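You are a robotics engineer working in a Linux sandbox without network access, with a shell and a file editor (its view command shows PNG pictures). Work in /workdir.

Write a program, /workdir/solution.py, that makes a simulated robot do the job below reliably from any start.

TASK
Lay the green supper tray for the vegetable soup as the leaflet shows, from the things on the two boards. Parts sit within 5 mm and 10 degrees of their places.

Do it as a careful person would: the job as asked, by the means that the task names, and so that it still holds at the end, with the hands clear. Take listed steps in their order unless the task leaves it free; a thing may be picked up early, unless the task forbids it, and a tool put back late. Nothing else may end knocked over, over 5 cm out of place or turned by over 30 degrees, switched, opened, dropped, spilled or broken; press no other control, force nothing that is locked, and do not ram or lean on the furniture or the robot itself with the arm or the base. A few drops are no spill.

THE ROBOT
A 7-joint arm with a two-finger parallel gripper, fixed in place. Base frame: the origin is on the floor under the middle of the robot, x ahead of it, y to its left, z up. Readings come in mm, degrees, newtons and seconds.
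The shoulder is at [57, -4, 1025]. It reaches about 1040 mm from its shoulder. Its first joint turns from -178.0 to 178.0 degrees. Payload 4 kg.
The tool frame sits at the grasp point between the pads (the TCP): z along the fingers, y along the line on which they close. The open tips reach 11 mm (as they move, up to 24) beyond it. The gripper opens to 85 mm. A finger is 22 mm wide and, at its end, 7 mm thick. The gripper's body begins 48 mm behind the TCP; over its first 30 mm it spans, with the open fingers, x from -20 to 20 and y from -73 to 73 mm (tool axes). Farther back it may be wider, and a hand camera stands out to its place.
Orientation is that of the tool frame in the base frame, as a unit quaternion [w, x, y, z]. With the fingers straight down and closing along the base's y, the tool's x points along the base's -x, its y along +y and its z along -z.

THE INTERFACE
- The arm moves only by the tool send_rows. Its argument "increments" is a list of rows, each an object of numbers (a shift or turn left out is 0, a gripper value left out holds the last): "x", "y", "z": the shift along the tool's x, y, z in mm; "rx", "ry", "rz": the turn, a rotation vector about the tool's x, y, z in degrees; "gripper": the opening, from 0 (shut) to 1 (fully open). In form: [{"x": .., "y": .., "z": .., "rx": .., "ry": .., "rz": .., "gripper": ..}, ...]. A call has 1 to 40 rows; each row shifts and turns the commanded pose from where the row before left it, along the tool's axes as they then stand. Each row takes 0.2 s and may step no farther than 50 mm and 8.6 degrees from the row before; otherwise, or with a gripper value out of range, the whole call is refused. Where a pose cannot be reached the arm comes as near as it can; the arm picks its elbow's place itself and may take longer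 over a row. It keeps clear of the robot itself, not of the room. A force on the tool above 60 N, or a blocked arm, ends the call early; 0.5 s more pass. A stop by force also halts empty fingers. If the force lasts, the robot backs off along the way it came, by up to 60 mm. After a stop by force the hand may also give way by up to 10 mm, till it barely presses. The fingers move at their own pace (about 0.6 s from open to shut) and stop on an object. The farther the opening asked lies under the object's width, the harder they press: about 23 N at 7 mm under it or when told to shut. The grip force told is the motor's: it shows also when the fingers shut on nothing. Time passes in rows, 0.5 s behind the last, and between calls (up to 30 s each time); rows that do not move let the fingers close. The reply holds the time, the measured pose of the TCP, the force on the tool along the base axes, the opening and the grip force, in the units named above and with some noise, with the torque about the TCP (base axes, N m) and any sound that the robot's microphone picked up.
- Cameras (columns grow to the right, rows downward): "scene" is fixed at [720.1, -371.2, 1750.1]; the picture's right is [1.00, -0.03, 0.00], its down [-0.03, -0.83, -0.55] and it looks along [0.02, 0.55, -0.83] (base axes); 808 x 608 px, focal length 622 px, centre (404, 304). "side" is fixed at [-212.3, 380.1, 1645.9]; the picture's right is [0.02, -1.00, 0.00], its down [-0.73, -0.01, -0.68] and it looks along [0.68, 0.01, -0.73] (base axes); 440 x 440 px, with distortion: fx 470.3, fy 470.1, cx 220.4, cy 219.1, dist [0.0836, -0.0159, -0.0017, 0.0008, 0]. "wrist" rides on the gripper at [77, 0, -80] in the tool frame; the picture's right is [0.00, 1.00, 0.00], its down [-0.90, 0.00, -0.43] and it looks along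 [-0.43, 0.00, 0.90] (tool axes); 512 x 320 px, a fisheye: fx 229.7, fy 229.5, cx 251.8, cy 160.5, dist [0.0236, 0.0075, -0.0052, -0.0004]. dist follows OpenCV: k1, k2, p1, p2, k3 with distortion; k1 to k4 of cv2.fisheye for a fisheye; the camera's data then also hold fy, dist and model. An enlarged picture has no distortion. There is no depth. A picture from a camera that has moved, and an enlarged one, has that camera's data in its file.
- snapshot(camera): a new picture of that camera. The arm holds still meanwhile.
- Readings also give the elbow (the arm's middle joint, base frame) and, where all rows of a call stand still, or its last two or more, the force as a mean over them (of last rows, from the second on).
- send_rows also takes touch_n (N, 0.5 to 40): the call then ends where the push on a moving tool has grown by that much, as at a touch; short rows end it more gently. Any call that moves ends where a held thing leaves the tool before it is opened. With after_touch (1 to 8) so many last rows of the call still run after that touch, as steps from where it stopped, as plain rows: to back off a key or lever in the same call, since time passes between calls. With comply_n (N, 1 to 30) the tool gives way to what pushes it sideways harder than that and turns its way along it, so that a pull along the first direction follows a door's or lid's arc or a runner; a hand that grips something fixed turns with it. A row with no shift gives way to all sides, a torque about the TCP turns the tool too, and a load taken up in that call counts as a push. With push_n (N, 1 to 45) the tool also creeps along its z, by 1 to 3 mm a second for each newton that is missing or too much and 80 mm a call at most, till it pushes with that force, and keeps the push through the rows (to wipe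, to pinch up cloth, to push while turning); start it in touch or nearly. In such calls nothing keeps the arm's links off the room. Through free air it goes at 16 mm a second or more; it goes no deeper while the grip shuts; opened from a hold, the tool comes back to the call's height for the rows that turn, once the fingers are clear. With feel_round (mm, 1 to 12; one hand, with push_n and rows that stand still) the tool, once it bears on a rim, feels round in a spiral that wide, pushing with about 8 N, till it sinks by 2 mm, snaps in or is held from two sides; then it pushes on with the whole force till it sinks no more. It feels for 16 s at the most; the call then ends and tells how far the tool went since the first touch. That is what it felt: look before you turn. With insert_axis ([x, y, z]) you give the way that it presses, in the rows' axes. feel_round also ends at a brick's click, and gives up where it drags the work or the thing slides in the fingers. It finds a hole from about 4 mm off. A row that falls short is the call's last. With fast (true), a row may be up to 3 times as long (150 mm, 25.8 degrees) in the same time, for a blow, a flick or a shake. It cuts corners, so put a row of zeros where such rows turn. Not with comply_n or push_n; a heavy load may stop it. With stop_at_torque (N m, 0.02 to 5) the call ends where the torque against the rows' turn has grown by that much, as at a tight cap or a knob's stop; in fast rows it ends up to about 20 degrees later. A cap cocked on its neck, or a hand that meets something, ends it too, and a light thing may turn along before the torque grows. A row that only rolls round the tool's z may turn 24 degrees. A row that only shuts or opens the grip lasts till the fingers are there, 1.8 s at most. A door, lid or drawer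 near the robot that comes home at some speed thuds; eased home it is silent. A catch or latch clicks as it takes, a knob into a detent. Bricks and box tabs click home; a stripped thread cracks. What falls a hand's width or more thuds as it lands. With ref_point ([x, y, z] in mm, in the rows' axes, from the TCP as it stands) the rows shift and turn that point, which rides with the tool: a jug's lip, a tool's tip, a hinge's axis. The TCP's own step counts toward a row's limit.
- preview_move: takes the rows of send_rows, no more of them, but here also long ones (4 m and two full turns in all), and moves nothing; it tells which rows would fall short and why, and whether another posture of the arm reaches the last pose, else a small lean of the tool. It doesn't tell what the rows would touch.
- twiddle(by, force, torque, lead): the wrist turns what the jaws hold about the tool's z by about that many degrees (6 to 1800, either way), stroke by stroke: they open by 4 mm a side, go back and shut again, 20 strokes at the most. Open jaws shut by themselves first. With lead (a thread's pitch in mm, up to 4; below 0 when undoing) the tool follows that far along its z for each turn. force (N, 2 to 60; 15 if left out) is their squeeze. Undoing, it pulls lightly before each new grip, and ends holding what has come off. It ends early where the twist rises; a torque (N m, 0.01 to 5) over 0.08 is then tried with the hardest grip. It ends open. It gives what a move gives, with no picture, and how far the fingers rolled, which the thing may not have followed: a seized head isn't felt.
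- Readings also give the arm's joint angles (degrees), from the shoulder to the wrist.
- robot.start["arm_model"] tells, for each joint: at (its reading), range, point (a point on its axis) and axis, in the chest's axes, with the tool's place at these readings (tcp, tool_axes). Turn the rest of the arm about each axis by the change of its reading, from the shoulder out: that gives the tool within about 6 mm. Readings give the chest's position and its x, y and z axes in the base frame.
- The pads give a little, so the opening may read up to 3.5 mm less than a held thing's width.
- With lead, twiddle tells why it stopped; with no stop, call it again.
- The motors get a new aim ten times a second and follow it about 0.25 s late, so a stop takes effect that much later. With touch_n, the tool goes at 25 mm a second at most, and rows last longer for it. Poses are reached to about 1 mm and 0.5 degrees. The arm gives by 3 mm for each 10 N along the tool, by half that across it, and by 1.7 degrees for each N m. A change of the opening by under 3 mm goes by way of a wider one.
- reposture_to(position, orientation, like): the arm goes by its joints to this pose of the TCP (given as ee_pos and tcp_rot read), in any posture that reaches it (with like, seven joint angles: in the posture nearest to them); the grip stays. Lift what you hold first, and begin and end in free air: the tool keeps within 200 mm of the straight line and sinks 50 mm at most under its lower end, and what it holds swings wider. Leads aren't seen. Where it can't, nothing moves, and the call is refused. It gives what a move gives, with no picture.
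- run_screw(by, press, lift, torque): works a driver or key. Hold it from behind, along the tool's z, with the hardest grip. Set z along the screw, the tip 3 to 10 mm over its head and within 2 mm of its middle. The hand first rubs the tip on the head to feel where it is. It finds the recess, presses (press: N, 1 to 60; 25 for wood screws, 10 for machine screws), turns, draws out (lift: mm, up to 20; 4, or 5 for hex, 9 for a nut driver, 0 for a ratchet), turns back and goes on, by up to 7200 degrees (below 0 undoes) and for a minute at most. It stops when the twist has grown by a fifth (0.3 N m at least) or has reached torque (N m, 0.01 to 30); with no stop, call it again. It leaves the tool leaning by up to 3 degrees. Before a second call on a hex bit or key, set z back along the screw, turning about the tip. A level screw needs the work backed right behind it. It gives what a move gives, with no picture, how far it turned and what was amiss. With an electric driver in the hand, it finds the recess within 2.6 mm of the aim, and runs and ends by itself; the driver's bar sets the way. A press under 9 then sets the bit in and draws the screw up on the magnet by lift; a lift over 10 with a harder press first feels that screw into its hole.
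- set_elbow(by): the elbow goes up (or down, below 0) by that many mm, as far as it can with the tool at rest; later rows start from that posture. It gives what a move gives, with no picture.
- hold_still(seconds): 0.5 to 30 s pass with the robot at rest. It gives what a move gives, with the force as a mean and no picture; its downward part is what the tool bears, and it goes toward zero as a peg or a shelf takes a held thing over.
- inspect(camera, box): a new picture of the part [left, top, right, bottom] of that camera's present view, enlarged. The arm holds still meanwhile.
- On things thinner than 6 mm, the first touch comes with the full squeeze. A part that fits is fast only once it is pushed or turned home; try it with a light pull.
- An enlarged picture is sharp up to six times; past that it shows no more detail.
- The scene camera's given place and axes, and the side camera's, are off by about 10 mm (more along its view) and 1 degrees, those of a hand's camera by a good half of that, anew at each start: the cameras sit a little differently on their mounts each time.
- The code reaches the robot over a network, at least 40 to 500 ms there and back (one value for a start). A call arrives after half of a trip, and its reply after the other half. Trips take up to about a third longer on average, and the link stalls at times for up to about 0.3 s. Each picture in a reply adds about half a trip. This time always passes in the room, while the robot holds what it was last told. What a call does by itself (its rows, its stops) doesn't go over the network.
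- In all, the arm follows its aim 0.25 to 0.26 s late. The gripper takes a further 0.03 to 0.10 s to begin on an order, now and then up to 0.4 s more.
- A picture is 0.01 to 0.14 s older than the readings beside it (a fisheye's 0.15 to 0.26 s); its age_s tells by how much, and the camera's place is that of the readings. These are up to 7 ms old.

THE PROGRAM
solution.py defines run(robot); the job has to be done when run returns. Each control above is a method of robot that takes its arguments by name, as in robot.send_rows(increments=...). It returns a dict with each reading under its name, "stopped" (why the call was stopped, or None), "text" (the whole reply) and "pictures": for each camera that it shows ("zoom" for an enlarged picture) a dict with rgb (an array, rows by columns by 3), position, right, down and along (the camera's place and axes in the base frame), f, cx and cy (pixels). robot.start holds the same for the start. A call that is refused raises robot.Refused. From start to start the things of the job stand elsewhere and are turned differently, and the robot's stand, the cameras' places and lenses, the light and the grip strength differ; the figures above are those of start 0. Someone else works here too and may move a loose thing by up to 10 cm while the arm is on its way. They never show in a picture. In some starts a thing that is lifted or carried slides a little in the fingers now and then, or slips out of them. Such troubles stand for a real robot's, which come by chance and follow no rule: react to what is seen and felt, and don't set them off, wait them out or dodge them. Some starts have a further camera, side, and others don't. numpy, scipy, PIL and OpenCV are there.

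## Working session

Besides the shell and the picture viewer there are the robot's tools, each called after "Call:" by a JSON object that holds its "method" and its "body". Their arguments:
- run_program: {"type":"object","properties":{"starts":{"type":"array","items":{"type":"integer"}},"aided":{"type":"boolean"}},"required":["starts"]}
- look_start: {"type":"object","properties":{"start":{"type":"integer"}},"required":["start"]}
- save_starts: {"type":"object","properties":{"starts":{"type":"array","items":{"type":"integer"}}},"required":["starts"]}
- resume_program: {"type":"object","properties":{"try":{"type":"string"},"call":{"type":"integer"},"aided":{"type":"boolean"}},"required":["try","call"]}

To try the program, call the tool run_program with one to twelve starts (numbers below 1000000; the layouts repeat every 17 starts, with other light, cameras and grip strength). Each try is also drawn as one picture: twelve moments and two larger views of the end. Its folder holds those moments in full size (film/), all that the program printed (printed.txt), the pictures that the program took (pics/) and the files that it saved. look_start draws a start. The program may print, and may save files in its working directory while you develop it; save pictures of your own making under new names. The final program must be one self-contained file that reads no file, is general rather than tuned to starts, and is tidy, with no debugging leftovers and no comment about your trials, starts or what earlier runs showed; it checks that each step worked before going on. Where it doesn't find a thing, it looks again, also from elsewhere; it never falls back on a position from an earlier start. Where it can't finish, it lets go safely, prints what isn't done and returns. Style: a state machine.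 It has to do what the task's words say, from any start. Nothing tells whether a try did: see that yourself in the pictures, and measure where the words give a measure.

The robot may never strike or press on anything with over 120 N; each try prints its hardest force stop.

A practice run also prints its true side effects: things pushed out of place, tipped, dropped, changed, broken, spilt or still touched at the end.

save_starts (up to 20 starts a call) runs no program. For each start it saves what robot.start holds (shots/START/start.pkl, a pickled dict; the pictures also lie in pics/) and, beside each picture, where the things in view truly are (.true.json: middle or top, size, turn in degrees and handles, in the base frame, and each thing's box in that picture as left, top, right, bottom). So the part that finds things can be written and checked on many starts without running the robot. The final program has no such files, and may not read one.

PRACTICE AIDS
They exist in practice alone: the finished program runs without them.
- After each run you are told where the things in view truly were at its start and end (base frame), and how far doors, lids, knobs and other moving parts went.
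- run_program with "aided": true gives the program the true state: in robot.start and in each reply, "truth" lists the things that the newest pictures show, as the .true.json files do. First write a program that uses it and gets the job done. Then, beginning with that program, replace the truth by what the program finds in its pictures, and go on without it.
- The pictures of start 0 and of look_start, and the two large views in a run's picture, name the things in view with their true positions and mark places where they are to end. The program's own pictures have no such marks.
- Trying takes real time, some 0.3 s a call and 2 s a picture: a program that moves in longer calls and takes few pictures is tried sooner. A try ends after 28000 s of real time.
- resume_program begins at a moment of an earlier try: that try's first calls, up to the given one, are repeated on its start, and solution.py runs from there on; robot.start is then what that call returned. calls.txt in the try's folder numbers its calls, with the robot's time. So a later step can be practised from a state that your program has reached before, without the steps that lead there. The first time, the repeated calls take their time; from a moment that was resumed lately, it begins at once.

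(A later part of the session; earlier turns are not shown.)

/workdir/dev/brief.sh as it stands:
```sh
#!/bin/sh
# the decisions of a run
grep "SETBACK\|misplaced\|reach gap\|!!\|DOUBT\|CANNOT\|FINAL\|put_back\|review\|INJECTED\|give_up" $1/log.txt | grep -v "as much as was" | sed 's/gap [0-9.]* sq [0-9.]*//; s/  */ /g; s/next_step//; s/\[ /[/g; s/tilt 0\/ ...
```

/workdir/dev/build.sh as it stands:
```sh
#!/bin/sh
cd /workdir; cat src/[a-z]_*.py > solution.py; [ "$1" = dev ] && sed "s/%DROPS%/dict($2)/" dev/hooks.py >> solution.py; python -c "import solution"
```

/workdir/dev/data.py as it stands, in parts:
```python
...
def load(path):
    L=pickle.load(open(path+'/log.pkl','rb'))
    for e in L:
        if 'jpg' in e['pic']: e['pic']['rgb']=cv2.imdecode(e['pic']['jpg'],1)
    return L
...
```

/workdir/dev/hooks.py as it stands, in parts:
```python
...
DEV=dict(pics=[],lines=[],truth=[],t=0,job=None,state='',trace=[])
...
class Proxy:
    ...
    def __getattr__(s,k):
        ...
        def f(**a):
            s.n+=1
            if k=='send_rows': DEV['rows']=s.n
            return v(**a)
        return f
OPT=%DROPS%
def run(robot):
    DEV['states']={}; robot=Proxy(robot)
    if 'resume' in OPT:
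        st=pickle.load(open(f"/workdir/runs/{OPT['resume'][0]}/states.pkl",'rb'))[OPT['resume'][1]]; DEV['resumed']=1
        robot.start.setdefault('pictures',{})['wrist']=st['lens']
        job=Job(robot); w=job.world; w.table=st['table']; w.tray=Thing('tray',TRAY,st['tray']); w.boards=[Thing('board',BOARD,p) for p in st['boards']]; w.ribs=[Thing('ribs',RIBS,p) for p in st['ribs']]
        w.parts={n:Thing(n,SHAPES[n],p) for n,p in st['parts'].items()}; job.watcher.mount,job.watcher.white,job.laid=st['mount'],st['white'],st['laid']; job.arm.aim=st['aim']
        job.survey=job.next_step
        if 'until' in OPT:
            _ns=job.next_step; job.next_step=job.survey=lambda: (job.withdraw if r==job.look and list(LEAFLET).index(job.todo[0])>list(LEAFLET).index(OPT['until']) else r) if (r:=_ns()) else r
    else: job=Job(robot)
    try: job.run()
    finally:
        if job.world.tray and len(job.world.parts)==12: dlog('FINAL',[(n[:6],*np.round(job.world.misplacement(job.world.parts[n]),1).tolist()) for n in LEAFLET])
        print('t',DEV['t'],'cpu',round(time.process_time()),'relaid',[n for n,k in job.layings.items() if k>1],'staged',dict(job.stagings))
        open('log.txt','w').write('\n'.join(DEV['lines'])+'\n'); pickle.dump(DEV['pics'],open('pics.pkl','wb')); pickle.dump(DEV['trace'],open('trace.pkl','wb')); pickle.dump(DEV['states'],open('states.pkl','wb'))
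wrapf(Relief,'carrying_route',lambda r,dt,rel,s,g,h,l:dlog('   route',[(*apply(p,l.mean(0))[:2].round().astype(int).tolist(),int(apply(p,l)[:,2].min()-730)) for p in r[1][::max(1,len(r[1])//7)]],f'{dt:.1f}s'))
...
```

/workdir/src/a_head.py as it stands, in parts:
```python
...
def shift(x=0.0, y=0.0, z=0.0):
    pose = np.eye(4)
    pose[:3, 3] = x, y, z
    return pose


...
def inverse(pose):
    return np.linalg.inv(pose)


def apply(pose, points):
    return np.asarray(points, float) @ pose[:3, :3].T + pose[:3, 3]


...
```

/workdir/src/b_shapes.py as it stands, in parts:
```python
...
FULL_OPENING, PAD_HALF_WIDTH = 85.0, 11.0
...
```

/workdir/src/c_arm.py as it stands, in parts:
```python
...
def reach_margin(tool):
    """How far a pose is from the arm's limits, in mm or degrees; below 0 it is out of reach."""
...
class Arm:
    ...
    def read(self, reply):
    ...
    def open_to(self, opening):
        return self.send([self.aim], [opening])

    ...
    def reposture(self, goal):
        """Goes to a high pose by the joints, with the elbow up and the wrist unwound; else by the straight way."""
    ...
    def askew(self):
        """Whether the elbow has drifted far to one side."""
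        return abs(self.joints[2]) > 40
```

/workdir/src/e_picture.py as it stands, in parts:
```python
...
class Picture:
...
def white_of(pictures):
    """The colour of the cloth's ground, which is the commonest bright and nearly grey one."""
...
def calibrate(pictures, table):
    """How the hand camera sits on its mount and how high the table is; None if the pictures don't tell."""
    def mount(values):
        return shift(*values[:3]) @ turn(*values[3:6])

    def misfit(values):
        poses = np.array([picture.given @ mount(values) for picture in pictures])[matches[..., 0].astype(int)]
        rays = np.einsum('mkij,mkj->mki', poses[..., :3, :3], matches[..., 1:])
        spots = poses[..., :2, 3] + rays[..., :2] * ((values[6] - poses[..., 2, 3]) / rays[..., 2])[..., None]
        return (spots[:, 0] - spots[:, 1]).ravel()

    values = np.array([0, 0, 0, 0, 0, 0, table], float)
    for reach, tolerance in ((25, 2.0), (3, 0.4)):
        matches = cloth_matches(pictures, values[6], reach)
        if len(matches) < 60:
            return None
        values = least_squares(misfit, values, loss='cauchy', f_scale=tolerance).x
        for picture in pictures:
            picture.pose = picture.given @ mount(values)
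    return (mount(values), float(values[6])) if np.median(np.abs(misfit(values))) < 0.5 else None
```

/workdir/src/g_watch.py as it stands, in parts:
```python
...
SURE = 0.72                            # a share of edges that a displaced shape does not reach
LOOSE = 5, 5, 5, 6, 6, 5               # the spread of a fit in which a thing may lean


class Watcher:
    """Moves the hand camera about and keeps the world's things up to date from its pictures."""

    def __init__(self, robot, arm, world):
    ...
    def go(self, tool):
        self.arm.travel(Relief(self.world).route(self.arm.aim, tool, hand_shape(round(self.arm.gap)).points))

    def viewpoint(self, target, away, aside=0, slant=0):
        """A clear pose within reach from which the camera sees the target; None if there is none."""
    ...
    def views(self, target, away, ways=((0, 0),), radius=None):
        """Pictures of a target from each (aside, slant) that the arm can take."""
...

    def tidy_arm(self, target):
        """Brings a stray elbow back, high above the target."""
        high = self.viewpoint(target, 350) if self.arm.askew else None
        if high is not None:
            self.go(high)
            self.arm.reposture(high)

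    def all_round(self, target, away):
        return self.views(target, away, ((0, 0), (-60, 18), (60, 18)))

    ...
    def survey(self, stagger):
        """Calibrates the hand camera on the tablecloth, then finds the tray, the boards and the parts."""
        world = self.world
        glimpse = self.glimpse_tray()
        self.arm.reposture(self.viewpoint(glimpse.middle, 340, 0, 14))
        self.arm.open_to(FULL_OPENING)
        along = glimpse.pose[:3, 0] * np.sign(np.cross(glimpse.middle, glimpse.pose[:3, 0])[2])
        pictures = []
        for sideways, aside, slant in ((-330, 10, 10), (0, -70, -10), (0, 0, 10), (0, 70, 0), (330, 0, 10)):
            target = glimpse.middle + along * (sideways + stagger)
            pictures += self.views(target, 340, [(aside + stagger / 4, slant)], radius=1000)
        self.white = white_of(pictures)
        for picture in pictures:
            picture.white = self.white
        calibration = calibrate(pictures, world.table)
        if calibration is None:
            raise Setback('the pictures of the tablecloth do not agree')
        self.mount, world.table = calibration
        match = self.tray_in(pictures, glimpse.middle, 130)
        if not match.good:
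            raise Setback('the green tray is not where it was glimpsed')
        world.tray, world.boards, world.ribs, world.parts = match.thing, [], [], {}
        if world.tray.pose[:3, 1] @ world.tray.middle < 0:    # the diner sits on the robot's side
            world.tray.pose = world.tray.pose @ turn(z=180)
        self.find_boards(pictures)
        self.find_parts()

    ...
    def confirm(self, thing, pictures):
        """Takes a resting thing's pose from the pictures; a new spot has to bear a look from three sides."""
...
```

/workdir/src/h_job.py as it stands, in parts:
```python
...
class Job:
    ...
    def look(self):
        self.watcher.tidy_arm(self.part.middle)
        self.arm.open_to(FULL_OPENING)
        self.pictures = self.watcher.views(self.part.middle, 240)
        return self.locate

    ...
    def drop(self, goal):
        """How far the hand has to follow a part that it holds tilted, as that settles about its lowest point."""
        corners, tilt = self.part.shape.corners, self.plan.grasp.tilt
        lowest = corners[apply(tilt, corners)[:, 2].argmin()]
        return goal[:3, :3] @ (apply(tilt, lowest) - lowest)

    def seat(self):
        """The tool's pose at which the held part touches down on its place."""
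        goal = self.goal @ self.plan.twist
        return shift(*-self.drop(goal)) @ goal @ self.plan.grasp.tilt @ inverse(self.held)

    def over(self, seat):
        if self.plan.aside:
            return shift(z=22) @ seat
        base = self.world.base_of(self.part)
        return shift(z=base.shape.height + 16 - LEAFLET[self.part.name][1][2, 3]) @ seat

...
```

```bash
cd /workdir; cat > /tmp/e3.py <<'EOF'
from dev.ed import *
P='src/h_job.py'; G='src/g_watch.py'
cut(G,"        for sideways, aside, slant in (","        self.white = white_of(pictures)",'''        for sideways, away, aside, slant in SURVEY:
            target = glimpse.middle + along * (sideways + stagger)
            pictures += self.views(target, away, [(aside + stagger / 4, slant)], radius=1000)
''')
sub(G,"""thing may lean

""","""thing may lean
# Views along the tray, which differ enough to calibrate the camera: sideways, away, aside, slant.
SURVEY = ((-330, 340, 10, 10), (0, 340, -70, -10), (0, 260, -60, 35), (0, 260, 0, -25),
          (0, 340, 0, 10), (0, 260, 60, 35), (0, 340, 70, 0), (330, 340, 0, 10))

""")
sub('src/e_picture.py',"np.median(np.abs(misfit(values))) < 0.5","np.median(np.abs(misfit(values))) < 0.7")
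cut(P,"    def seat(self):","    def over(self",'''    def seat(self):
        """The tool's pose at which the held part touches down, with its middle over that of its goal."""
        goal, tilt, middle = self.goal @ self.plan.twist, self.plan.grasp.tilt, self.part.shape.middle
        x, y, _ = apply(goal, middle) - apply(goal @ tilt, middle)
        return shift(x, y, -self.drop(goal)[2]) @ goal @ tilt @ inverse(self.held)

''')
sub(P,"""        self.watcher.tidy_arm(self.part.middle)
        self.arm.open_to(FULL_OPENING)
""","""        self.watcher.get_ready(self.part.middle)
""")
sub(P,"""        self.arm.open_to(FULL_OPENING)
        self.pictures = self.watcher.all_round""","""        self.watcher.get_ready(self.part.middle)
        self.pictures = self.watcher.all_round""")
sub(P,"""        self.arm.open_to(FULL_OPENING)
        if not watcher.confirm(base""","""        watcher.get_ready(base.middle)
        if not watcher.confirm(base""")
cut(G,"    def tidy_arm(","    def all_round",'''    def get_ready(self, target):
        """Brings a stray elbow back, high above the target, and takes the fingers out of the view."""
        high = self.viewpoint(target, 350) if self.arm.askew else None
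        if high is not None:
            self.go(high)
            self.arm.reposture(high)
        self.arm.open_to(FULL_OPENING)

''')
H='dev/hooks.py'
sub(H,"""            return v(**a)
""","""            r=v(**a)
            if k=='send_rows': DEV['cmd'].append((DEV['state'],a,{q:r[q] for q in('time','ee_pos','tcp_rot','stopped','text')}))
            if k=='reposture_to': DEV['cmd'].append((DEV['state'],a,{q:r[q] for q in('time','ee_pos','tcp_rot','stopped','text')}))
            return r
""")
sub(H,"DEV['states']={};","DEV['states']={}; DEV['cmd']=[];")
sub(H,"pickle.dump(DEV['states'],","pickle.dump(DEV['cmd'],open('cmd.pkl','wb')); pickle.dump(DEV['states'],")
EOF
python - <<'EOF'
exec(open('/tmp/e3.py').read())
EOF
sh dev/build.sh dev; python -m dev.tr runs/016_start11 600 640 | cut -c1-100;  python - <<'EOF'
import pickle,numpy as np
T=pickle.load(open('/workdir/runs/016_start11/trace.pkl','rb'))
for t,st,tool,gap,sq,F,j,truth in T:
    if 560<t<650: print(t,st,np.round(j))
EOF
```

```text
601.6 saucer set_down [416.5 305.6 781.3] -14 gap 4.1 sq 22.2 [ 0.3  0.  -0.4] yellow saucer [433.0,
602.7 saucer release [417.5 306.7 781.4] -14 gap 11.8 sq 0.4 [ 0.6 -1.   0.1] yellow saucer [433.0, 
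605.1 saucer release [416.3 302.9 764.8] -14 gap 19.1 sq 0.0 [ 0.5 -0.5  0.6] yellow saucer [432.0, 
607.6 saucer release [412.6 287.8 795.4] -14 gap 19.1 sq 0.0 [ 0.5 -0.1  0.6] yellow saucer [432.0, 
608.9 saucer check [412.5 287.9 795.2] -14 gap 85.1 sq 0.0 [-0.8 -0.4  1.2] yellow saucer [432.0, 36
615.1 saucer check [387.2 329.1 909.9] 40 gap 85.1 sq 0.2 [-0.2  0.1 -0.2] yellow saucer [432.0, 367
619.7 saucer check [349.9 380.  892.2] 0 gap 85.1 sq 0.1 [ 0.  -0.3 -1. ] yellow saucer [432.0, 367.
624.3 saucer look [389.1 328.2 999.7] 40 gap 85.1 sq 0.0 [-0.4  0.7  0.8] olive oil cruet [510.0, 42
636.2 saucer look [387.2 327.2 999.5] 40 gap 85.1 sq 0.0 [ 0.1 -0.4  0.5] olive oil cruet [510.0, 42
637.1 saucer look [387.6 327.6 999. ] 40 gap 85.1 sq 0.1 [-0.9 -0.6  0.7] olive oil cruet [510.0, 42
565.5 saucer reach [71. 39. -4. 81.  5. 49. -9.]
572.2 saucer reach [ 88.  45.   7. 122. -26. -31. -88.]
574.7 saucer reach [ 88.  45.   7. 122. -26. -31. -88.]
576.3 saucer reach [ 88.  45.   6. 122. -25. -31. -88.]
577.6 saucer reach [ 87.  47.   6. 122. -24. -33. -89.]
579.9 saucer reach [ 86.  50.   5. 119. -24. -33. -89.]
581.1 saucer grip [ 86.  50.   5. 119. -24. -34. -89.]
583.2 saucer grip [ 87.  46.   6. 119. -26. -29. -87.]
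592.5 saucer carry [ -0.  45. -24. 130.  58. -26. -88.]
594.0 saucer carry [  0.  45. -23. 130.  57. -28. -87.]
595.4 saucer carry [  0.  45. -23. 130.  57. -28. -87.]
599.8 saucer set_down [  3.  48. -18. 131.  54. -32. -82.]
601.6 saucer set_down [  4.  49. -18. 131.  54. -33. -81.]
602.7 saucer release [  4.  49. -18. 130.  54. -32. -82.]
605.1 saucer release [  4.  51. -17. 130.  52. -34. -78.]
607.6 saucer release [ -1.  46. -20. 132.  58. -31. -83.]
608.9 saucer check [ -1.  46. -20. 132.  58. -31. -83.]
615.1 saucer check [  74.   26.   39.  108.  156.  -42. -163.]
619.7 saucer check [  99.   98.  134.  104.   96. -113. -175.]
624.3 saucer look [  95.   59.  111.   99.  116.  -97. -127.]
636.2 saucer look [42. 16. -4. 98.  3. 55. -8.]
637.1 saucer look [42. 16. -4. 98.  3. 55. -8.]
640.4 saucer look [ 42.  25.  -4. 109.   4.  36.  -9.]
642.4 bowl look [ 42.  25.  -4. 109.   4.  36.  -9.]
645.6 bowl look [ 56.  30.  -9.  94.   8.  45. -12.]
```

```bash
cd /workdir; cat > /tmp/e4.py <<'EOF'
from dev.ed import *
G='src/g_watch.py'
cut(G,"    def get_ready(","    def all_round",'''    def get_ready(self, target):
        """Rights the arm's posture if need be, high above the target, and takes the fingers out of the view."""
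        arm = self.arm
        high = self.viewpoint(target, 350) if arm.askew else None
        if high is not None:
            raised = shift(z=high[2, 3] - arm.aim[2, 3]) @ arm.aim
            self.go(raised if reach_margin(raised) > 0 else high)
            arm.reposture(high)
        arm.open_to(FULL_OPENING)

''')
sub('src/c_arm.py','''"""Whether the elbow has drifted far to one side."""
        return abs(self.joints[2]) > 40''','''"""Whether the elbow has drifted far to one side, or the wrist is bent backwards."""
        return abs(self.joints[2]) > 40 or abs(self.joints[4]) > 90 or self.joints[5] < 0''')
EOF
python - <<'EOF'
exec(open('/tmp/e4.py').read())
EOF
sh dev/build.sh dev; python - <<'EOF'
import pickle,numpy as np,glob
for r in sorted(glob.glob('/workdir/runs/01[456]*')):
    T=pickle.load(open(r+'/trace.pkl','rb')); J=np.array([t[6] for t in T[2:]]); print(r[-12:],J.min(0).round(),J.max(0).round())
EOF
```

```text
s/014_start2 [-26.  11. -60.  40. -38. -38. -92.] [ 96.  70.  52. 133.  34.  80. 121.]
s/014_start3 [-30.  12. -68.  15. -35. -43. -96.] [100.  87.  32. 130.  38. 118.  74.]
s/014_start5 [ -32.   12.  -62.   30.  -48.  -41. -153.] [ 95.  75.  56. 122. 155.  80.  78.]
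s/015_start7 [ -45.   14.  -62.   34.  -30.   28. -124.] [ 95.  80.  57. 114.  37.  92.  75.]
s/015_start8 [ -45.    9.  -70.   32.  -61.  -59. -116.] [113.  82.  65. 128.  49.  97.  88.]
/016_start10 [ -32.   11.  -84.   37.  -23.  -37. -129.] [ 99.  82.  51. 132.  53.  80.  97.]
/016_start11 [ -31.    9.  -54.   38.  -26. -113. -175.] [ 99.  98. 134. 132. 156.  83.  95.]
s/016_start9 [ -45.    8.  -93.   33.  -28.  -33. -136.] [101.  89.  50. 133.  88.  86.  95.]
```

Call:
{"method": "run_program", "body": {"starts": [12,13,14], "aided": true}}

```text
start 12: the program ran to its end; ended at 1155 s after 487 calls; force stops 0; side effects: none; picture: runs/017_start12/film.png
truly, at the start (base frame, mm): green supper tray middle [538.0, 300.0, 738.0], turned -37.0 degrees; cruet block middle [791.0, 112.0, 752.0], turned -46.0 degrees; olive oil cruet middle [678.0, 121.0, 797.0], turned -46.0 degrees; salt pot middle [628.0, 72.0, 769.0], turned -46.0 degrees; pepper pot middle [727.0, 71.0, 769.0], turned -46.0 degrees; almond oil cruet middle [677.0, 22.0, 797.0], turned -46.0 degrees; yellow saucer middle [243.0, 644.0, 749.0], turned -47.0 degrees; yellow bowl middle [345.0, 538.0, 766.0], turned -47.0 degrees; toast rack middle [266.0, 464.0, 754.0], turned 43.0 degrees; toast half middle [752.0, -70.0, 768.0], turned -46.0 degrees; toast half middle [778.0, -44.0, 768.0], turned -46.0 degrees; toast half middle [804.0, -19.0, 768.0], turned -46.0 degrees; yellow spoon middle [175.0, 558.0, 750.0], turned -47.0 degrees
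truly, at the end (base frame, mm): green supper tray middle [538.0, 299.0, 738.0], turned -37.0 degrees; cruet block middle [579.0, 353.0, 747.0], turned -36.0 degrees; olive oil cruet middle [522.0, 397.0, 798.0], turned -52.0 degrees; salt pot middle [561.0, 367.0, 770.0], turned -37.0 degrees; pepper pot middle [600.0, 339.0, 770.0], turned -37.0 degrees; almond oil cruet middle [637.0, 310.0, 798.0], turned -52.0 degrees; yellow saucer middle [453.0, 325.0, 744.0], turned -38.0 degrees; yellow bowl middle [453.0, 326.0, 765.0], turned -52.0 degrees; toast rack middle [598.0, 216.0, 749.0], turned -36.0 degrees; toast half middle [582.0, 197.0, 769.0], turned -37.0 degrees; toast half middle [613.0, 237.0, 769.0], turned -37.0 degrees; toast half middle [598.0, 216.0, 769.0], turned -36.0 degrees; yellow spoon middle [527.0, 262.0, 745.0], turned -126.0 degrees; beech board middle [759.0, 46.0, 742.0], turned -46.0 degrees; bread plate middle [728.0, 468.0, 749.0], turned -45.0 degrees; bread slice middle [746.0, 473.0, 769.0]
bowl: it is no longer where it was
The tray is laid.
t 1154.5 cpu 288 relaid [] staged {}

start 13: the program ran to its end; ended at 1455 s after 533 calls; force stops 0; side effects: none; picture: runs/017_start13/film.png
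truly, at the start (base frame, mm): green supper tray middle [530.0, 320.0, 738.0], turned -41.0 degrees; cruet block middle [805.0, 160.0, 752.0], turned -45.0 degrees; olive oil cruet middle [692.0, 167.0, 797.0], turned -45.0 degrees; salt pot middle [642.0, 117.0, 769.0], turned -45.0 degrees; pepper pot middle [741.0, 118.0, 769.0], turned -45.0 degrees; almond oil cruet middle [692.0, 68.0, 797.0], turned -45.0 degrees; yellow saucer middle [247.0, 633.0, 749.0], turned -37.0 degrees; yellow bowl middle [366.0, 546.0, 766.0], turned -37.0 degrees; toast rack middle [301.0, 460.0, 754.0], turned 53.0 degrees; toast half middle [769.0, -22.0, 768.0], turned -45.0 degrees; toast half middle [794.0, 3.0, 768.0], turned -45.0 degrees; toast half middle [820.0, 29.0, 768.0], turned -45.0 degrees; yellow spoon middle [195.0, 537.0, 750.0], turned -37.0 degrees
truly, at the end (base frame, mm): green supper tray middle [530.0, 320.0, 738.0], turned -41.0 degrees; cruet block middle [577.0, 371.0, 747.0], turned -41.0 degrees; olive oil cruet middle [522.0, 419.0, 798.0], turned -56.0 degrees; salt pot middle [559.0, 387.0, 770.0], turned -41.0 degrees; pepper pot middle [596.0, 355.0, 770.0], turned -41.0 degrees; almond oil cruet middle [633.0, 323.0, 798.0], turned -56.0 degrees; yellow saucer middle [449.0, 351.0, 744.0], turned -30.0 degrees; yellow bowl middle [449.0, 352.0, 765.0], turned -45.0 degrees; toast rack middle [584.0, 233.0, 749.0], turned -41.0 degrees; toast half middle [566.0, 215.0, 769.0], turned -41.0 degrees; toast half middle [585.0, 233.0, 769.0], turned -42.0 degrees; toast half middle [602.0, 252.0, 769.0], turned -42.0 degrees; yellow spoon middle [516.0, 283.0, 745.0], turned -131.0 degrees; beech board middle [774.0, 93.0, 742.0], turned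 -45.0 degrees; bread plate middle [728.0, 467.0, 749.0], turned -45.0 degrees; bread slice middle [746.0, 473.0, 769.0]
salt pot: it stops short of its place
The tray is laid.
t 1454.7 cpu 326 relaid ['saucer'] staged {}

start 14: the program ran to its end; ended at 1122 s after 482 calls; force stops 0; side effects: none; picture: runs/017_start14/film.png
truly, at the start (base frame, mm): green supper tray middle [533.0, 320.0, 738.0], turned -43.0 degrees; cruet block middle [809.0, 122.0, 752.0], turned -46.0 degrees; olive oil cruet middle [696.0, 131.0, 797.0], turned -46.0 degrees; salt pot middle [645.0, 83.0, 769.0], turned -46.0 degrees; pepper pot middle [744.0, 81.0, 769.0], turned -46.0 degrees; almond oil cruet middle [694.0, 32.0, 797.0], turned -46.0 degrees; yellow saucer middle [264.0, 678.0, 749.0], turned -49.0 degrees; yellow bowl middle [361.0, 568.0, 766.0], turned -49.0 degrees; toast rack middle [280.0, 498.0, 754.0], turned 41.0 degrees; toast half middle [768.0, -60.0, 768.0], turned -46.0 degrees; toast half middle [794.0, -35.0, 768.0], turned -46.0 degrees; toast half middle [820.0, -10.0, 768.0], turned -46.0 degrees; yellow spoon middle [193.0, 595.0, 750.0], turned -49.0 degrees; beech board middle [282.0, 599.0, 734.0], turned -49.0 degrees; soup spoon middle [638.0, 557.0, 768.0], turned -48.0 degrees; soup bowl middle [618.0, 575.0, 758.0], turned -45.0 degrees
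truly, at the end (base frame, mm): green supper tray middle [533.0, 319.0, 738.0], turned -43.0 degrees; cruet block middle [581.0, 368.0, 747.0], turned -43.0 degrees; olive oil cruet middle [528.0, 417.0, 798.0], turned -44.0 degrees; salt pot middle [563.0, 385.0, 770.0], turned -44.0 degrees; pepper pot middle [599.0, 353.0, 770.0], turned -44.0 degrees; almond oil cruet middle [634.0, 319.0, 798.0], turned -44.0 degrees; yellow saucer middle [450.0, 352.0, 744.0], turned -32.0 degrees; yellow bowl middle [449.0, 354.0, 765.0], turned -47.0 degrees; toast rack middle [582.0, 230.0, 749.0], turned -43.0 degrees; toast half middle [565.0, 211.0, 769.0], turned -43.0 degrees; toast half middle [600.0, 249.0, 769.0], turned -43.0 degrees; toast half middle [583.0, 229.0, 769.0], turned -43.0 degrees; yellow spoon middle [518.0, 284.0, 745.0], turned -133.0 degrees; beech board middle [775.0, 55.0, 742.0], turned -46.0 degrees; bread plate middle [728.0, 468.0, 749.0], turned -45.0 degrees; bread slice middle [746.0, 473.0, 769.0]
The tray is laid.
t 1121.7 cpu 284 relaid [] staged {}
```

```bash
cd /workdir; cat > dev/score.py <<'EOF'
import sys,pickle,numpy as np
WANT=dict(block=(0,66.7,0),olive=(-73,66.7),salt=(-24,66.7),pepper=(24,66.7),almond=(73,66.7),saucer=(-82.8,-31),bowl=(-82.8,-31),rack=(97.8,-31,0),t1=(97.8,-56.5,0),t2=(97.8,-31,0),t3=(97.8,-5.5,0),spoon=(13,-39.3,-90))
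def score(v):
    v=list(v); tx,ty,tw=v[:3]; v=v[3:]; a=np.radians(tw); R=np.array([[np.cos(a),np.sin(a)],[-np.sin(a),np.cos(a)]]); got={}
    for k,w in WANT.items():
        g=v[:len(w)]; v=v[len(w):]; got[k]=[*(R@(np.array(g[:2])-(tx,ty))),*[x-tw for x in g[2:]]]
    for k,g in zip(('t1','t2','t3'),sorted([got[k] for k in('t1','t2','t3')],key=lambda g:g[1])): got[k]=g
    d={k:np.hypot(*np.subtract(got[k][:2],w[:2])) for k,w in WANT.items()}; an={k:abs((got[k][2]-w[2]+(180 if k=='spoon' else 90))%(360 if k=='spoon' else 180)-(180 if k=='spoon' else 90)) for k,w in WANT.items() if len(w)>2}
    print('max %.1f mm %.0f deg |'%(max(d.values()),max(an.values())),' '.join(f'{k} {x:.1f}' for k,x in d.items()))
for arg in sys.argv[1:]:
    if arg.startswith('runs'):
        last={}
        for t in pickle.load(open(arg+'/trace.pkl','rb')):
            for q in t[-1] or []: last[q['name']]=q
            ts=[q for q in t[-1] or [] if q['name']=='toast half']
            if len(ts)==3: T=ts
        v=[]
        for n,y in (('green supper tray',1),('cruet block',1),('olive oil cruet',0),('salt pot',0),('pepper pot',0),('almond oil cruet',0),('yellow saucer',0),('yellow bowl',0),('toast rack',1)): v+=last[n]['centre'][:2]+[last[n]['yaw']]*y
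        for q in T+[last['yellow spoon']]: v+=q['centre'][:2]+[q['yaw']]
        print(arg[5:],end=' '); score(v)
    else: score(map(float,arg.split()))
EOF
python -m dev.score runs/016_* runs/017_*; grep -h calibrate runs/017*/log.txt; for k in 12 13 14; do sh dev/brief.sh runs/017_start$k 130 | grep -v "reach score\|pot  mis\|cruet  mis"; python -m dev.mv runs/017_start$k 2.5; done
```

```text
016_start10 max 3.7 mm 1 deg | block 1.3 olive 3.1 salt 2.6 pepper 1.9 almond 2.7 saucer 1.3 bowl 2.0 rack 2.4 t1 2.4 t2 1.7 t3 1.9 spoon 3.7
016_start11 max 3.2 mm 1 deg | block 0.7 olive 2.3 salt 2.4 pepper 2.4 almond 1.3 saucer 2.0 bowl 2.0 rack 2.0 t1 3.2 t2 1.1 t3 1.5 spoon 3.0
016_start9 max 3.7 mm 0 deg | block 0.7 olive 0.9 salt 0.9 pepper 1.1 almond 0.9 saucer 3.7 bowl 2.9 rack 1.4 t1 1.7 t2 1.6 t3 2.0 spoon 2.9
017_start12 max 3.2 mm 1 deg | block 1.1 olive 2.3 salt 2.0 pepper 2.9 almond 1.8 saucer 1.0 bowl 1.9 rack 0.8 t1 2.0 t2 0.8 t3 1.3 spoon 3.2
017_start13 max 4.2 mm 1 deg | block 3.3 olive 3.4 salt 3.5 pepper 4.1 almond 4.2 saucer 1.8 bowl 2.1 rack 0.8 t1 2.0 t2 1.6 t3 1.8 spoon 2.3
017_start14 max 3.5 mm 0 deg | block 2.5 olive 3.0 salt 2.2 pepper 3.4 almond 2.3 saucer 1.5 bowl 2.6 rack 1.4 t1 1.0 t2 0.7 t3 1.1 spoon 3.5
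  45.5    calibrate (array([-0.3, -1.4, -9.1]), array([-0.46, -0.1 ,  0.25]), 730.3)
  52.9    calibrate (array([3. , 4.1, 2.6]), array([-0.18, -0.29,  0.12]), 730.2)
  46.0    calibrate (array([-7.2,  0.1, 22.8]), array([0.  , 0.29, 0.28]), 730.1)
 203.8 cruet block  misplaced [1.1 0.3] out/side 0.6 0.6 ERR [-0.3 0.9 -0.5] yaw -0.4 TRAY ERR [0. 0.3 0.3] yaw 0.3
 580.9 saucer  misplaced [1.3 0. ] out/side -1.3 -0.2 ERR [0. 0.5 -0.5] TRAY ERR [0. 0.8 0.3] yaw 0.4
 603.6 SETBACK it is no longer where it was
 694.3 bowl  misplaced [1.6 0. ] out/side 1.4 -0.9 ERR [-0.6 0.2 0. ] TRAY ERR [0. 0.8 0.3] yaw 0.4
 778.9 toast rack  misplaced [0.2 0.2] out/side -0.1 -0.1 ERR [0. 0.7 0. ] yaw -0.4 TRAY ERR [-0.1 1.1 0.3] yaw 0.4
 855.0 far toast  misplaced [1.1 0.5] out/side -0.1 1.1 ERR [-0.5 1.2 -0.5] yaw 0.2 TRAY ERR [-0.1 1.1 0.3] yaw 0.4
 932.2 middle toast  misplaced [0.9 0. ] out/side 0.5 0.8 ERR [0.4 0.7 -0.5] yaw -0.2 TRAY ERR [-0.1 1.1 0.3] yaw 0.4
1012.4 near toast  misplaced [1.7 0.3] out/side -1.5 0.7 ERR [-0.2 0.4 -0.5] yaw 0.3 TRAY ERR [-0.1 1.1 0.3] yaw 0.4
1097.6 spoon  misplaced [0.9 0.2] out/side 0.8 -0.3 ERR [-1.3 -0.5 -0.5] tilt 0/23 yaw -0.4 TRAY ERR [-0.2 1.1 0.3] yaw 0.4
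1097.6 spoon review 
1154.5 FINAL [('cruet ', 1.4, 0.4), ('salt p', 1.7, 0.0), ('pepper', 1.4, 0.0), ('olive ', 2.0, 0.0), ('almond', 0.4, 0.0), ('sauc
601-604 bowl reach: yellow bowl [345. 538. 766.] -> [298. 583. 766.] yaw -47.0->-47.0 tcp [313. 488. 913.] -> [298. 565. 834.]
 234.3 cruet block  misplaced [1.1 0. ] out/side 0.1 1.1 ERR [0.2 0.2 -0.6] yaw -0.2 TRAY ERR [0.5 0.2 0.2] yaw -0.1
 299.4 SETBACK it stops short of its place
 718.8 DOUBT salt pot
 718.8 saucer  misplaced [3.1 0. ] out/side -2.9 1.1 ERR [-0.4 0.8 -0.6] TRAY ERR [0.8 0. 0.2] yaw -0.1
 803.0 saucer  misplaced [0.8 0. ] out/side -0.8 -0.1 ERR [-0.2 0.2 -0.6] TRAY ERR [0.7 0.1 0.2] yaw -0.1
 884.9 bowl  misplaced [1.8 0. ] out/side -1.1 1.4 ERR [-0.3 0.7 -0.1] TRAY ERR [0.7 0.1 0.2] yaw -0.1
 985.2 toast rack  misplaced [0.4 0.2] out/side 0.4 -0.0 ERR [0.2 0. -0.1] yaw -0.4 TRAY ERR [0.7 0.5 0.2] yaw -0.2
1089.7 far toast  misplaced [0.9 0.2] out/side 0.5 0.8 ERR [-0.2 0.4 -0.6] yaw 0.4 TRAY ERR [0.7 0.5 0.2] yaw -0.2
1185.0 middle toast  misplaced [0.8 0.4] out/side 0.3 0.7 ERR [-0.2 0.3 -0.6] yaw 0.3 TRAY ERR [0.7 0.5 0.2] yaw -0.2
1273.8 near toast  misplaced [2.2 0.1] out/side -2.0 0.8 ERR [0.3 0.8 -0.6] yaw -0.4 TRAY ERR [0.7 0.5 0.2] yaw -0.2
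1367.4 spoon  misplaced [0.5 0.1] out/side 0.5 -0.0 ERR [-1. -0.5 -0.6] tilt 0/23 yaw -0.3 TRAY ERR [0.5 0.1 0.2] yaw -0.1
1367.4 spoon review 
1454.7 FINAL [('cruet ', 2.5, 0.1), ('salt p', 1.1, 0.0), ('pepper', 1.8, 0.0), ('olive ', 1.4, 0.0), ('almond', 2.1, 0.0), ('sauc
299-302 salt pot recover: salt pot [558. 388. 789.] -> [558. 386. 806.] yaw -41.0->-41.0 tcp [557. 388. 809.] -> [558. 386. 826.]
686-688 saucer release: yellow saucer [450. 354. 749.] -> [450. 353. 744.] yaw -31.0->-31.0 tcp [436. 289. 782.] -> [435. 286. 765.]
770-773 saucer release: yellow saucer [449. 351. 747.] -> [449. 351. 744.] yaw -31.0->-30.0 tcp [384. 364. 772.] -> [384. 363. 762.]
 141.7 DOUBT middle toast
 206.9 cruet block  misplaced [1.7 0.2] out/side 0.6 1.2 ERR [-0.7 0.7 -0.7] yaw 0.3 TRAY ERR [-0.5 0.4 0.1] yaw 0.0
 296.9 DOUBT middle toast
 605.0 saucer  misplaced [1.3 0. ] out/side 1.1 -0.7 ERR [-0.5 0.7 -0.7] TRAY ERR [-0.9 1.1 0.1] yaw 0.2
 676.8 bowl  misplaced [1.7 0. ] out/side 1.6 -0.4 ERR [-0.4 0.1 -0.2] TRAY ERR [-0.9 1.1 0.1] yaw 0.2
 751.8 toast rack  misplaced [0.7 0.1] out/side -0.4 0.6 ERR [-0.9 0.7 -0.2] yaw 0.2 TRAY ERR [-0.8 0.9 0.1] yaw 0.1
 835.0 far toast  misplaced [1.8 0.2] out/side -1.2 1.4 ERR [-0.5 0.9 -0.7] yaw 0.1 TRAY ERR [-0.8 0.9 0.1] yaw 0.1
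 913.3 middle toast  misplaced [1.4 0. ] out/side 0.7 1.2 ERR [-0.5 0.7 -0.7] yaw 0.0 TRAY ERR [-0.8 0.9 0.1] yaw 0.1
 994.0 near toast  misplaced [0.9 0.8] out/side 0.1 0.9 ERR [-0.1 1.1 -0.7] yaw -0.4 TRAY ERR [-0.8 0.9 0.1] yaw 0.1
1082.3 spoon  misplaced [0.8 0. ] out/side 0.8 -0.2 ERR [-2.2 -1.1 -0.7] tilt 0/23 yaw 0.1 TRAY ERR [-0.9 0.9 0.1] yaw 0.1
1082.3 spoon review 
1121.7 FINAL [('cruet ', 2.4, 0.2), ('salt p', 0.2, 0.0), ('pepper', 1.6, 0.0), ('olive ', 1.2, 0.0), ('almond', 0.4, 0.0), ('sauc
571-574 saucer release: yellow saucer [451. 354. 749.] -> [451. 353. 744.] yaw -32.0->-32.0 tcp [437. 294. 779.] -> [435. 290. 764.]
```

View /workdir/runs/017_start13/film.png

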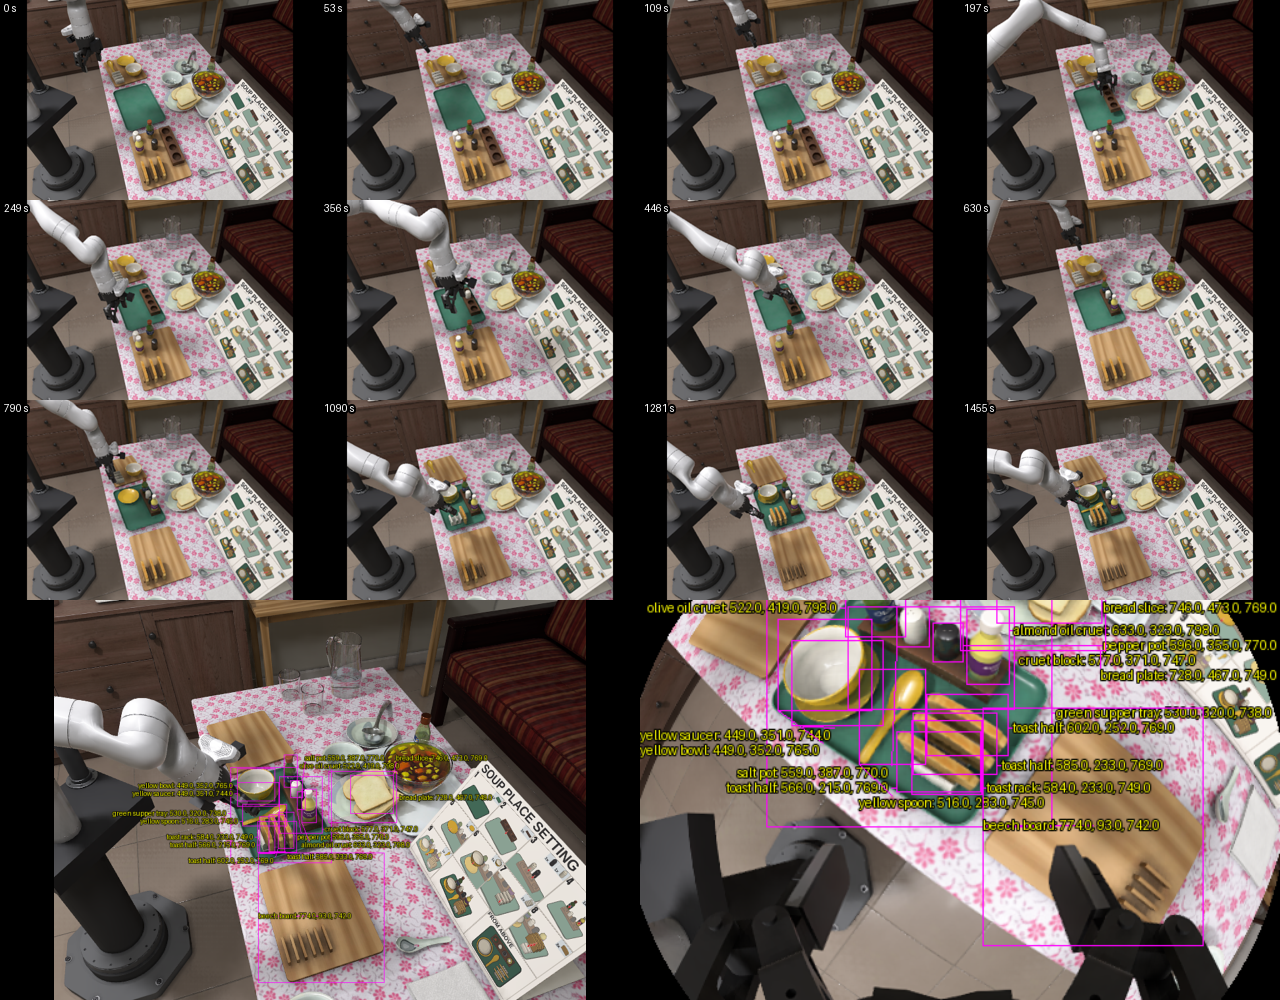

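```bash
cd /workdir; ls start0/pics pics | head -60; python -c "
import json;d=json.load(open('shots/0/pics/000_scene.true.json'));print(d.keys());[print(t) for t in d['things'] if 'spoon' in t['name'] or 'leaf' in t['name'] or 'tray' in t['name']]"
```

```text
pics:
a.png
b.png
m0.png
m1.png
m2.png
plan2.png
plan6.png
plan_avg.png

start0/pics:
000_scene.json
000_scene.png
000_side.json
000_side.png
000_wrist.json
000_wrist.png
dict_keys(['time_s', 'things'])
{'name': 'green supper tray', 'centre': [524.0, 327.0, 738.0], 'size': [320.0, 215.0, 16.0], 'yaw': -41.0, 'tilt': 0, 'foot_top_z': [730.0, 746.0], 'box': [200, 231, 384, 379]}
{'name': 'yellow spoon', 'centre': [216.0, 583.0, 750.0], 'size': [125.0, 32.0, 38.0], 'yaw': -50.0, 'tilt': 23, 'foot_top_z': [708.0, 792.0], 'handles': [[239.0, 555.0, 742.0]], 'box': [141, 182, 174, 223]}
```

View /workdir/pics/plan_avg.png

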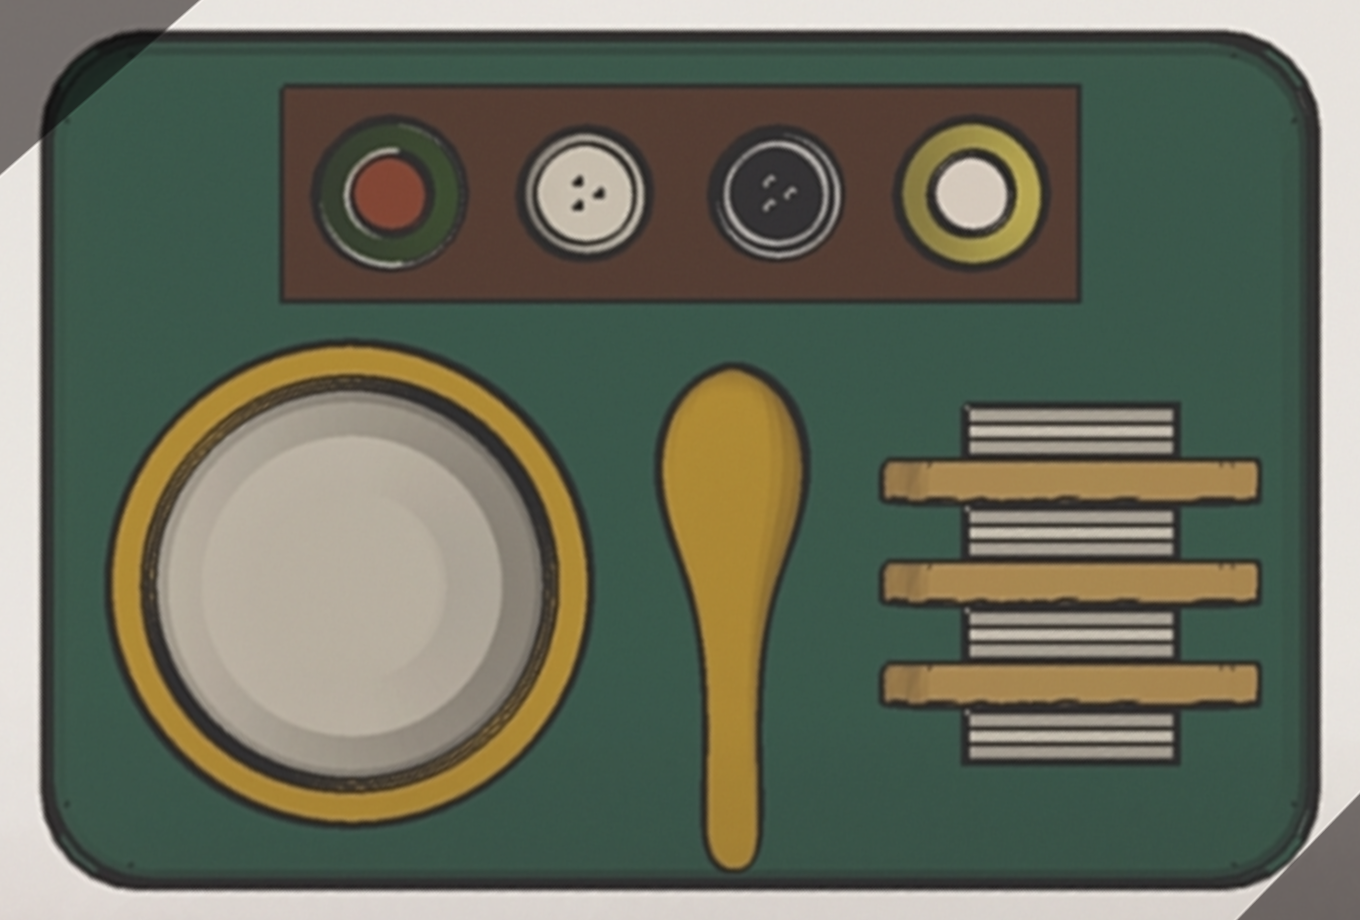

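```bash
cd /workdir; cat dev/plan.py dev/meas.py; python -c "
import cv2;print(cv2.imread('pics/plan_avg.png').shape)"
```

```text
import cv2,numpy as np
outs=[]
for st,cs in ((2,[(240,-25),(690,340),(462,625),(48,235)]),(6,[(308,32),(730,318),(555,578),(146,285)])):
    im=cv2.imread(f'runs/005_start{st}/pics/001_zoom.png'); g=im.astype(np.float32).mean(2)
    cs=np.array(cs,float)
    for it in range(3):
        L=[]
        for k in range(4):
            a,b=cs[k],cs[(k+1)%4]; d=(b-a)/np.linalg.norm(b-a); n=np.array([d[1],-d[0]])
            P=[]
            for t in np.linspace(.18,.82,80):
                s=np.arange(-14,6 if it else 12,.1); q=a+(b-a)*t+s[:,None]*n
                v=cv2.remap(g,q[None,:,0].astype('f'),q[None,:,1].astype('f'),cv2.INTER_LINEAR)[0]
                i=np.argmax(v>125)
                if i>0: P.append(q[i])
            P=np.array(P,'f'); vx,vy,x0,y0=cv2.fitLine(P,cv2.DIST_HUBER,0,.01,.01).ravel()
            L.append(np.cross([x0,y0,1],[x0+vx,y0+vy,1]))
        cs=np.array([(lambda p:p[:2]/p[2])(np.cross(L[k-1],L[k])) for k in range(4)])
    S=4; dst=np.array([(-160,107.5),(160,107.5),(160,-107.5),(-160,-107.5)])
    px=np.c_[(dst[:,0]+170)*S,(115-dst[:,1])*S]
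    H=cv2.getPerspectiveTransform(cs.astype('f'),px.astype('f'))
    o=cv2.warpPerspective(im,H,(340*S,230*S),flags=cv2.INTER_CUBIC); outs.append(o); cv2.imwrite(f'pics/plan{st}.png',o)
o=(outs[0]//2+outs[1]//2).copy(); cv2.imwrite('pics/plan_avg.png',o)
for u in range(-160,161,20):
    cv2.line(o,((u+170)*S,0),((u+170)*S,230*S),(255,255,0),1); cv2.putText(o,str(u),((u+170)*S+2,14),0,.45,(0,0,255),1)
for v in range(-100,101,20):
    cv2.line(o,(0,(115-v)*S),(340*S,(115-v)*S),(255,255,0),1); cv2.putText(o,str(v),(0,(115-v)*S-2),0,.45,(0,0,255),1)
cv2.imwrite('pics/a.png',o)
import sys,pickle
sys.path.insert(0,'/workdir/dev')
from cam import *
np.set_printoptions(suppress=True,linewidth=150)
def grid(v,O,U,V,ur,vr,S=5,step=10,gain=1.3):
    U=np.array(U,float);V=np.array(V,float)
    im,_=v.rect(np.array(O)+U*ur[0]+V*vr[1],U/S,-V/S,int((ur[1]-ur[0])*S),int((vr[1]-vr[0])*S)); im=np.clip(im*float(gain),0,255).astype('u1'); o=im.copy()
    for u in range(int(np.ceil(ur[0]/step))*step,ur[1],step):
        x=int((u-ur[0])*S); cv2.line(o,(x,0),(x,9999),(0,255,255),1)
    for w in range(int(np.ceil(vr[0]/step))*step,vr[1],step):
        y=int((vr[1]-w)*S); cv2.line(o,(0,y),(9999,y),(0,255,255),1)
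    o=cv2.addWeighted(o,.35,im,.65,0)
    for u in range(int(np.ceil(ur[0]/step))*step,ur[1],step): cv2.putText(o,str(u),(int((u-ur[0])*S)+1,11),0,.35,(0,0,255),1)
    for w in range(int(np.ceil(vr[0]/step))*step,vr[1],step): cv2.putText(o,str(w),(0,int((vr[1]-w)*S)-1),0,.35,(0,0,255),1)
    return o
def pack(ims,out='pics/a.png',W=1600):
    rows=[];cur=[];w=0
    for i in ims:
        if w+i.shape[1]>W and cur: rows.append(cur);cur=[];w=0
        cur.append(i);w+=i.shape[1]+4
    rows.append(cur); H=sum(max(i.shape[0] for i in r)+4 for r in rows); W=max(sum(i.shape[1]+4 for i in r) for r in rows); c=np.zeros((H,W,3),'u1');y=0
    for r in rows:
        x=0
        for i in r: c[y:y+i.shape[0],x:x+i.shape[1]]=i; x+=i.shape[1]+4
        y+=max(i.shape[0] for i in r)+4
    cv2.imwrite(out,c[:,:,::-1])
def ax(d): d=np.radians(d); return np.array([np.cos(d),np.sin(d),0]),np.array([-np.sin(d),np.cos(d),0])
Z=np.array([0,0,1.])
(920, 1360, 3)
```

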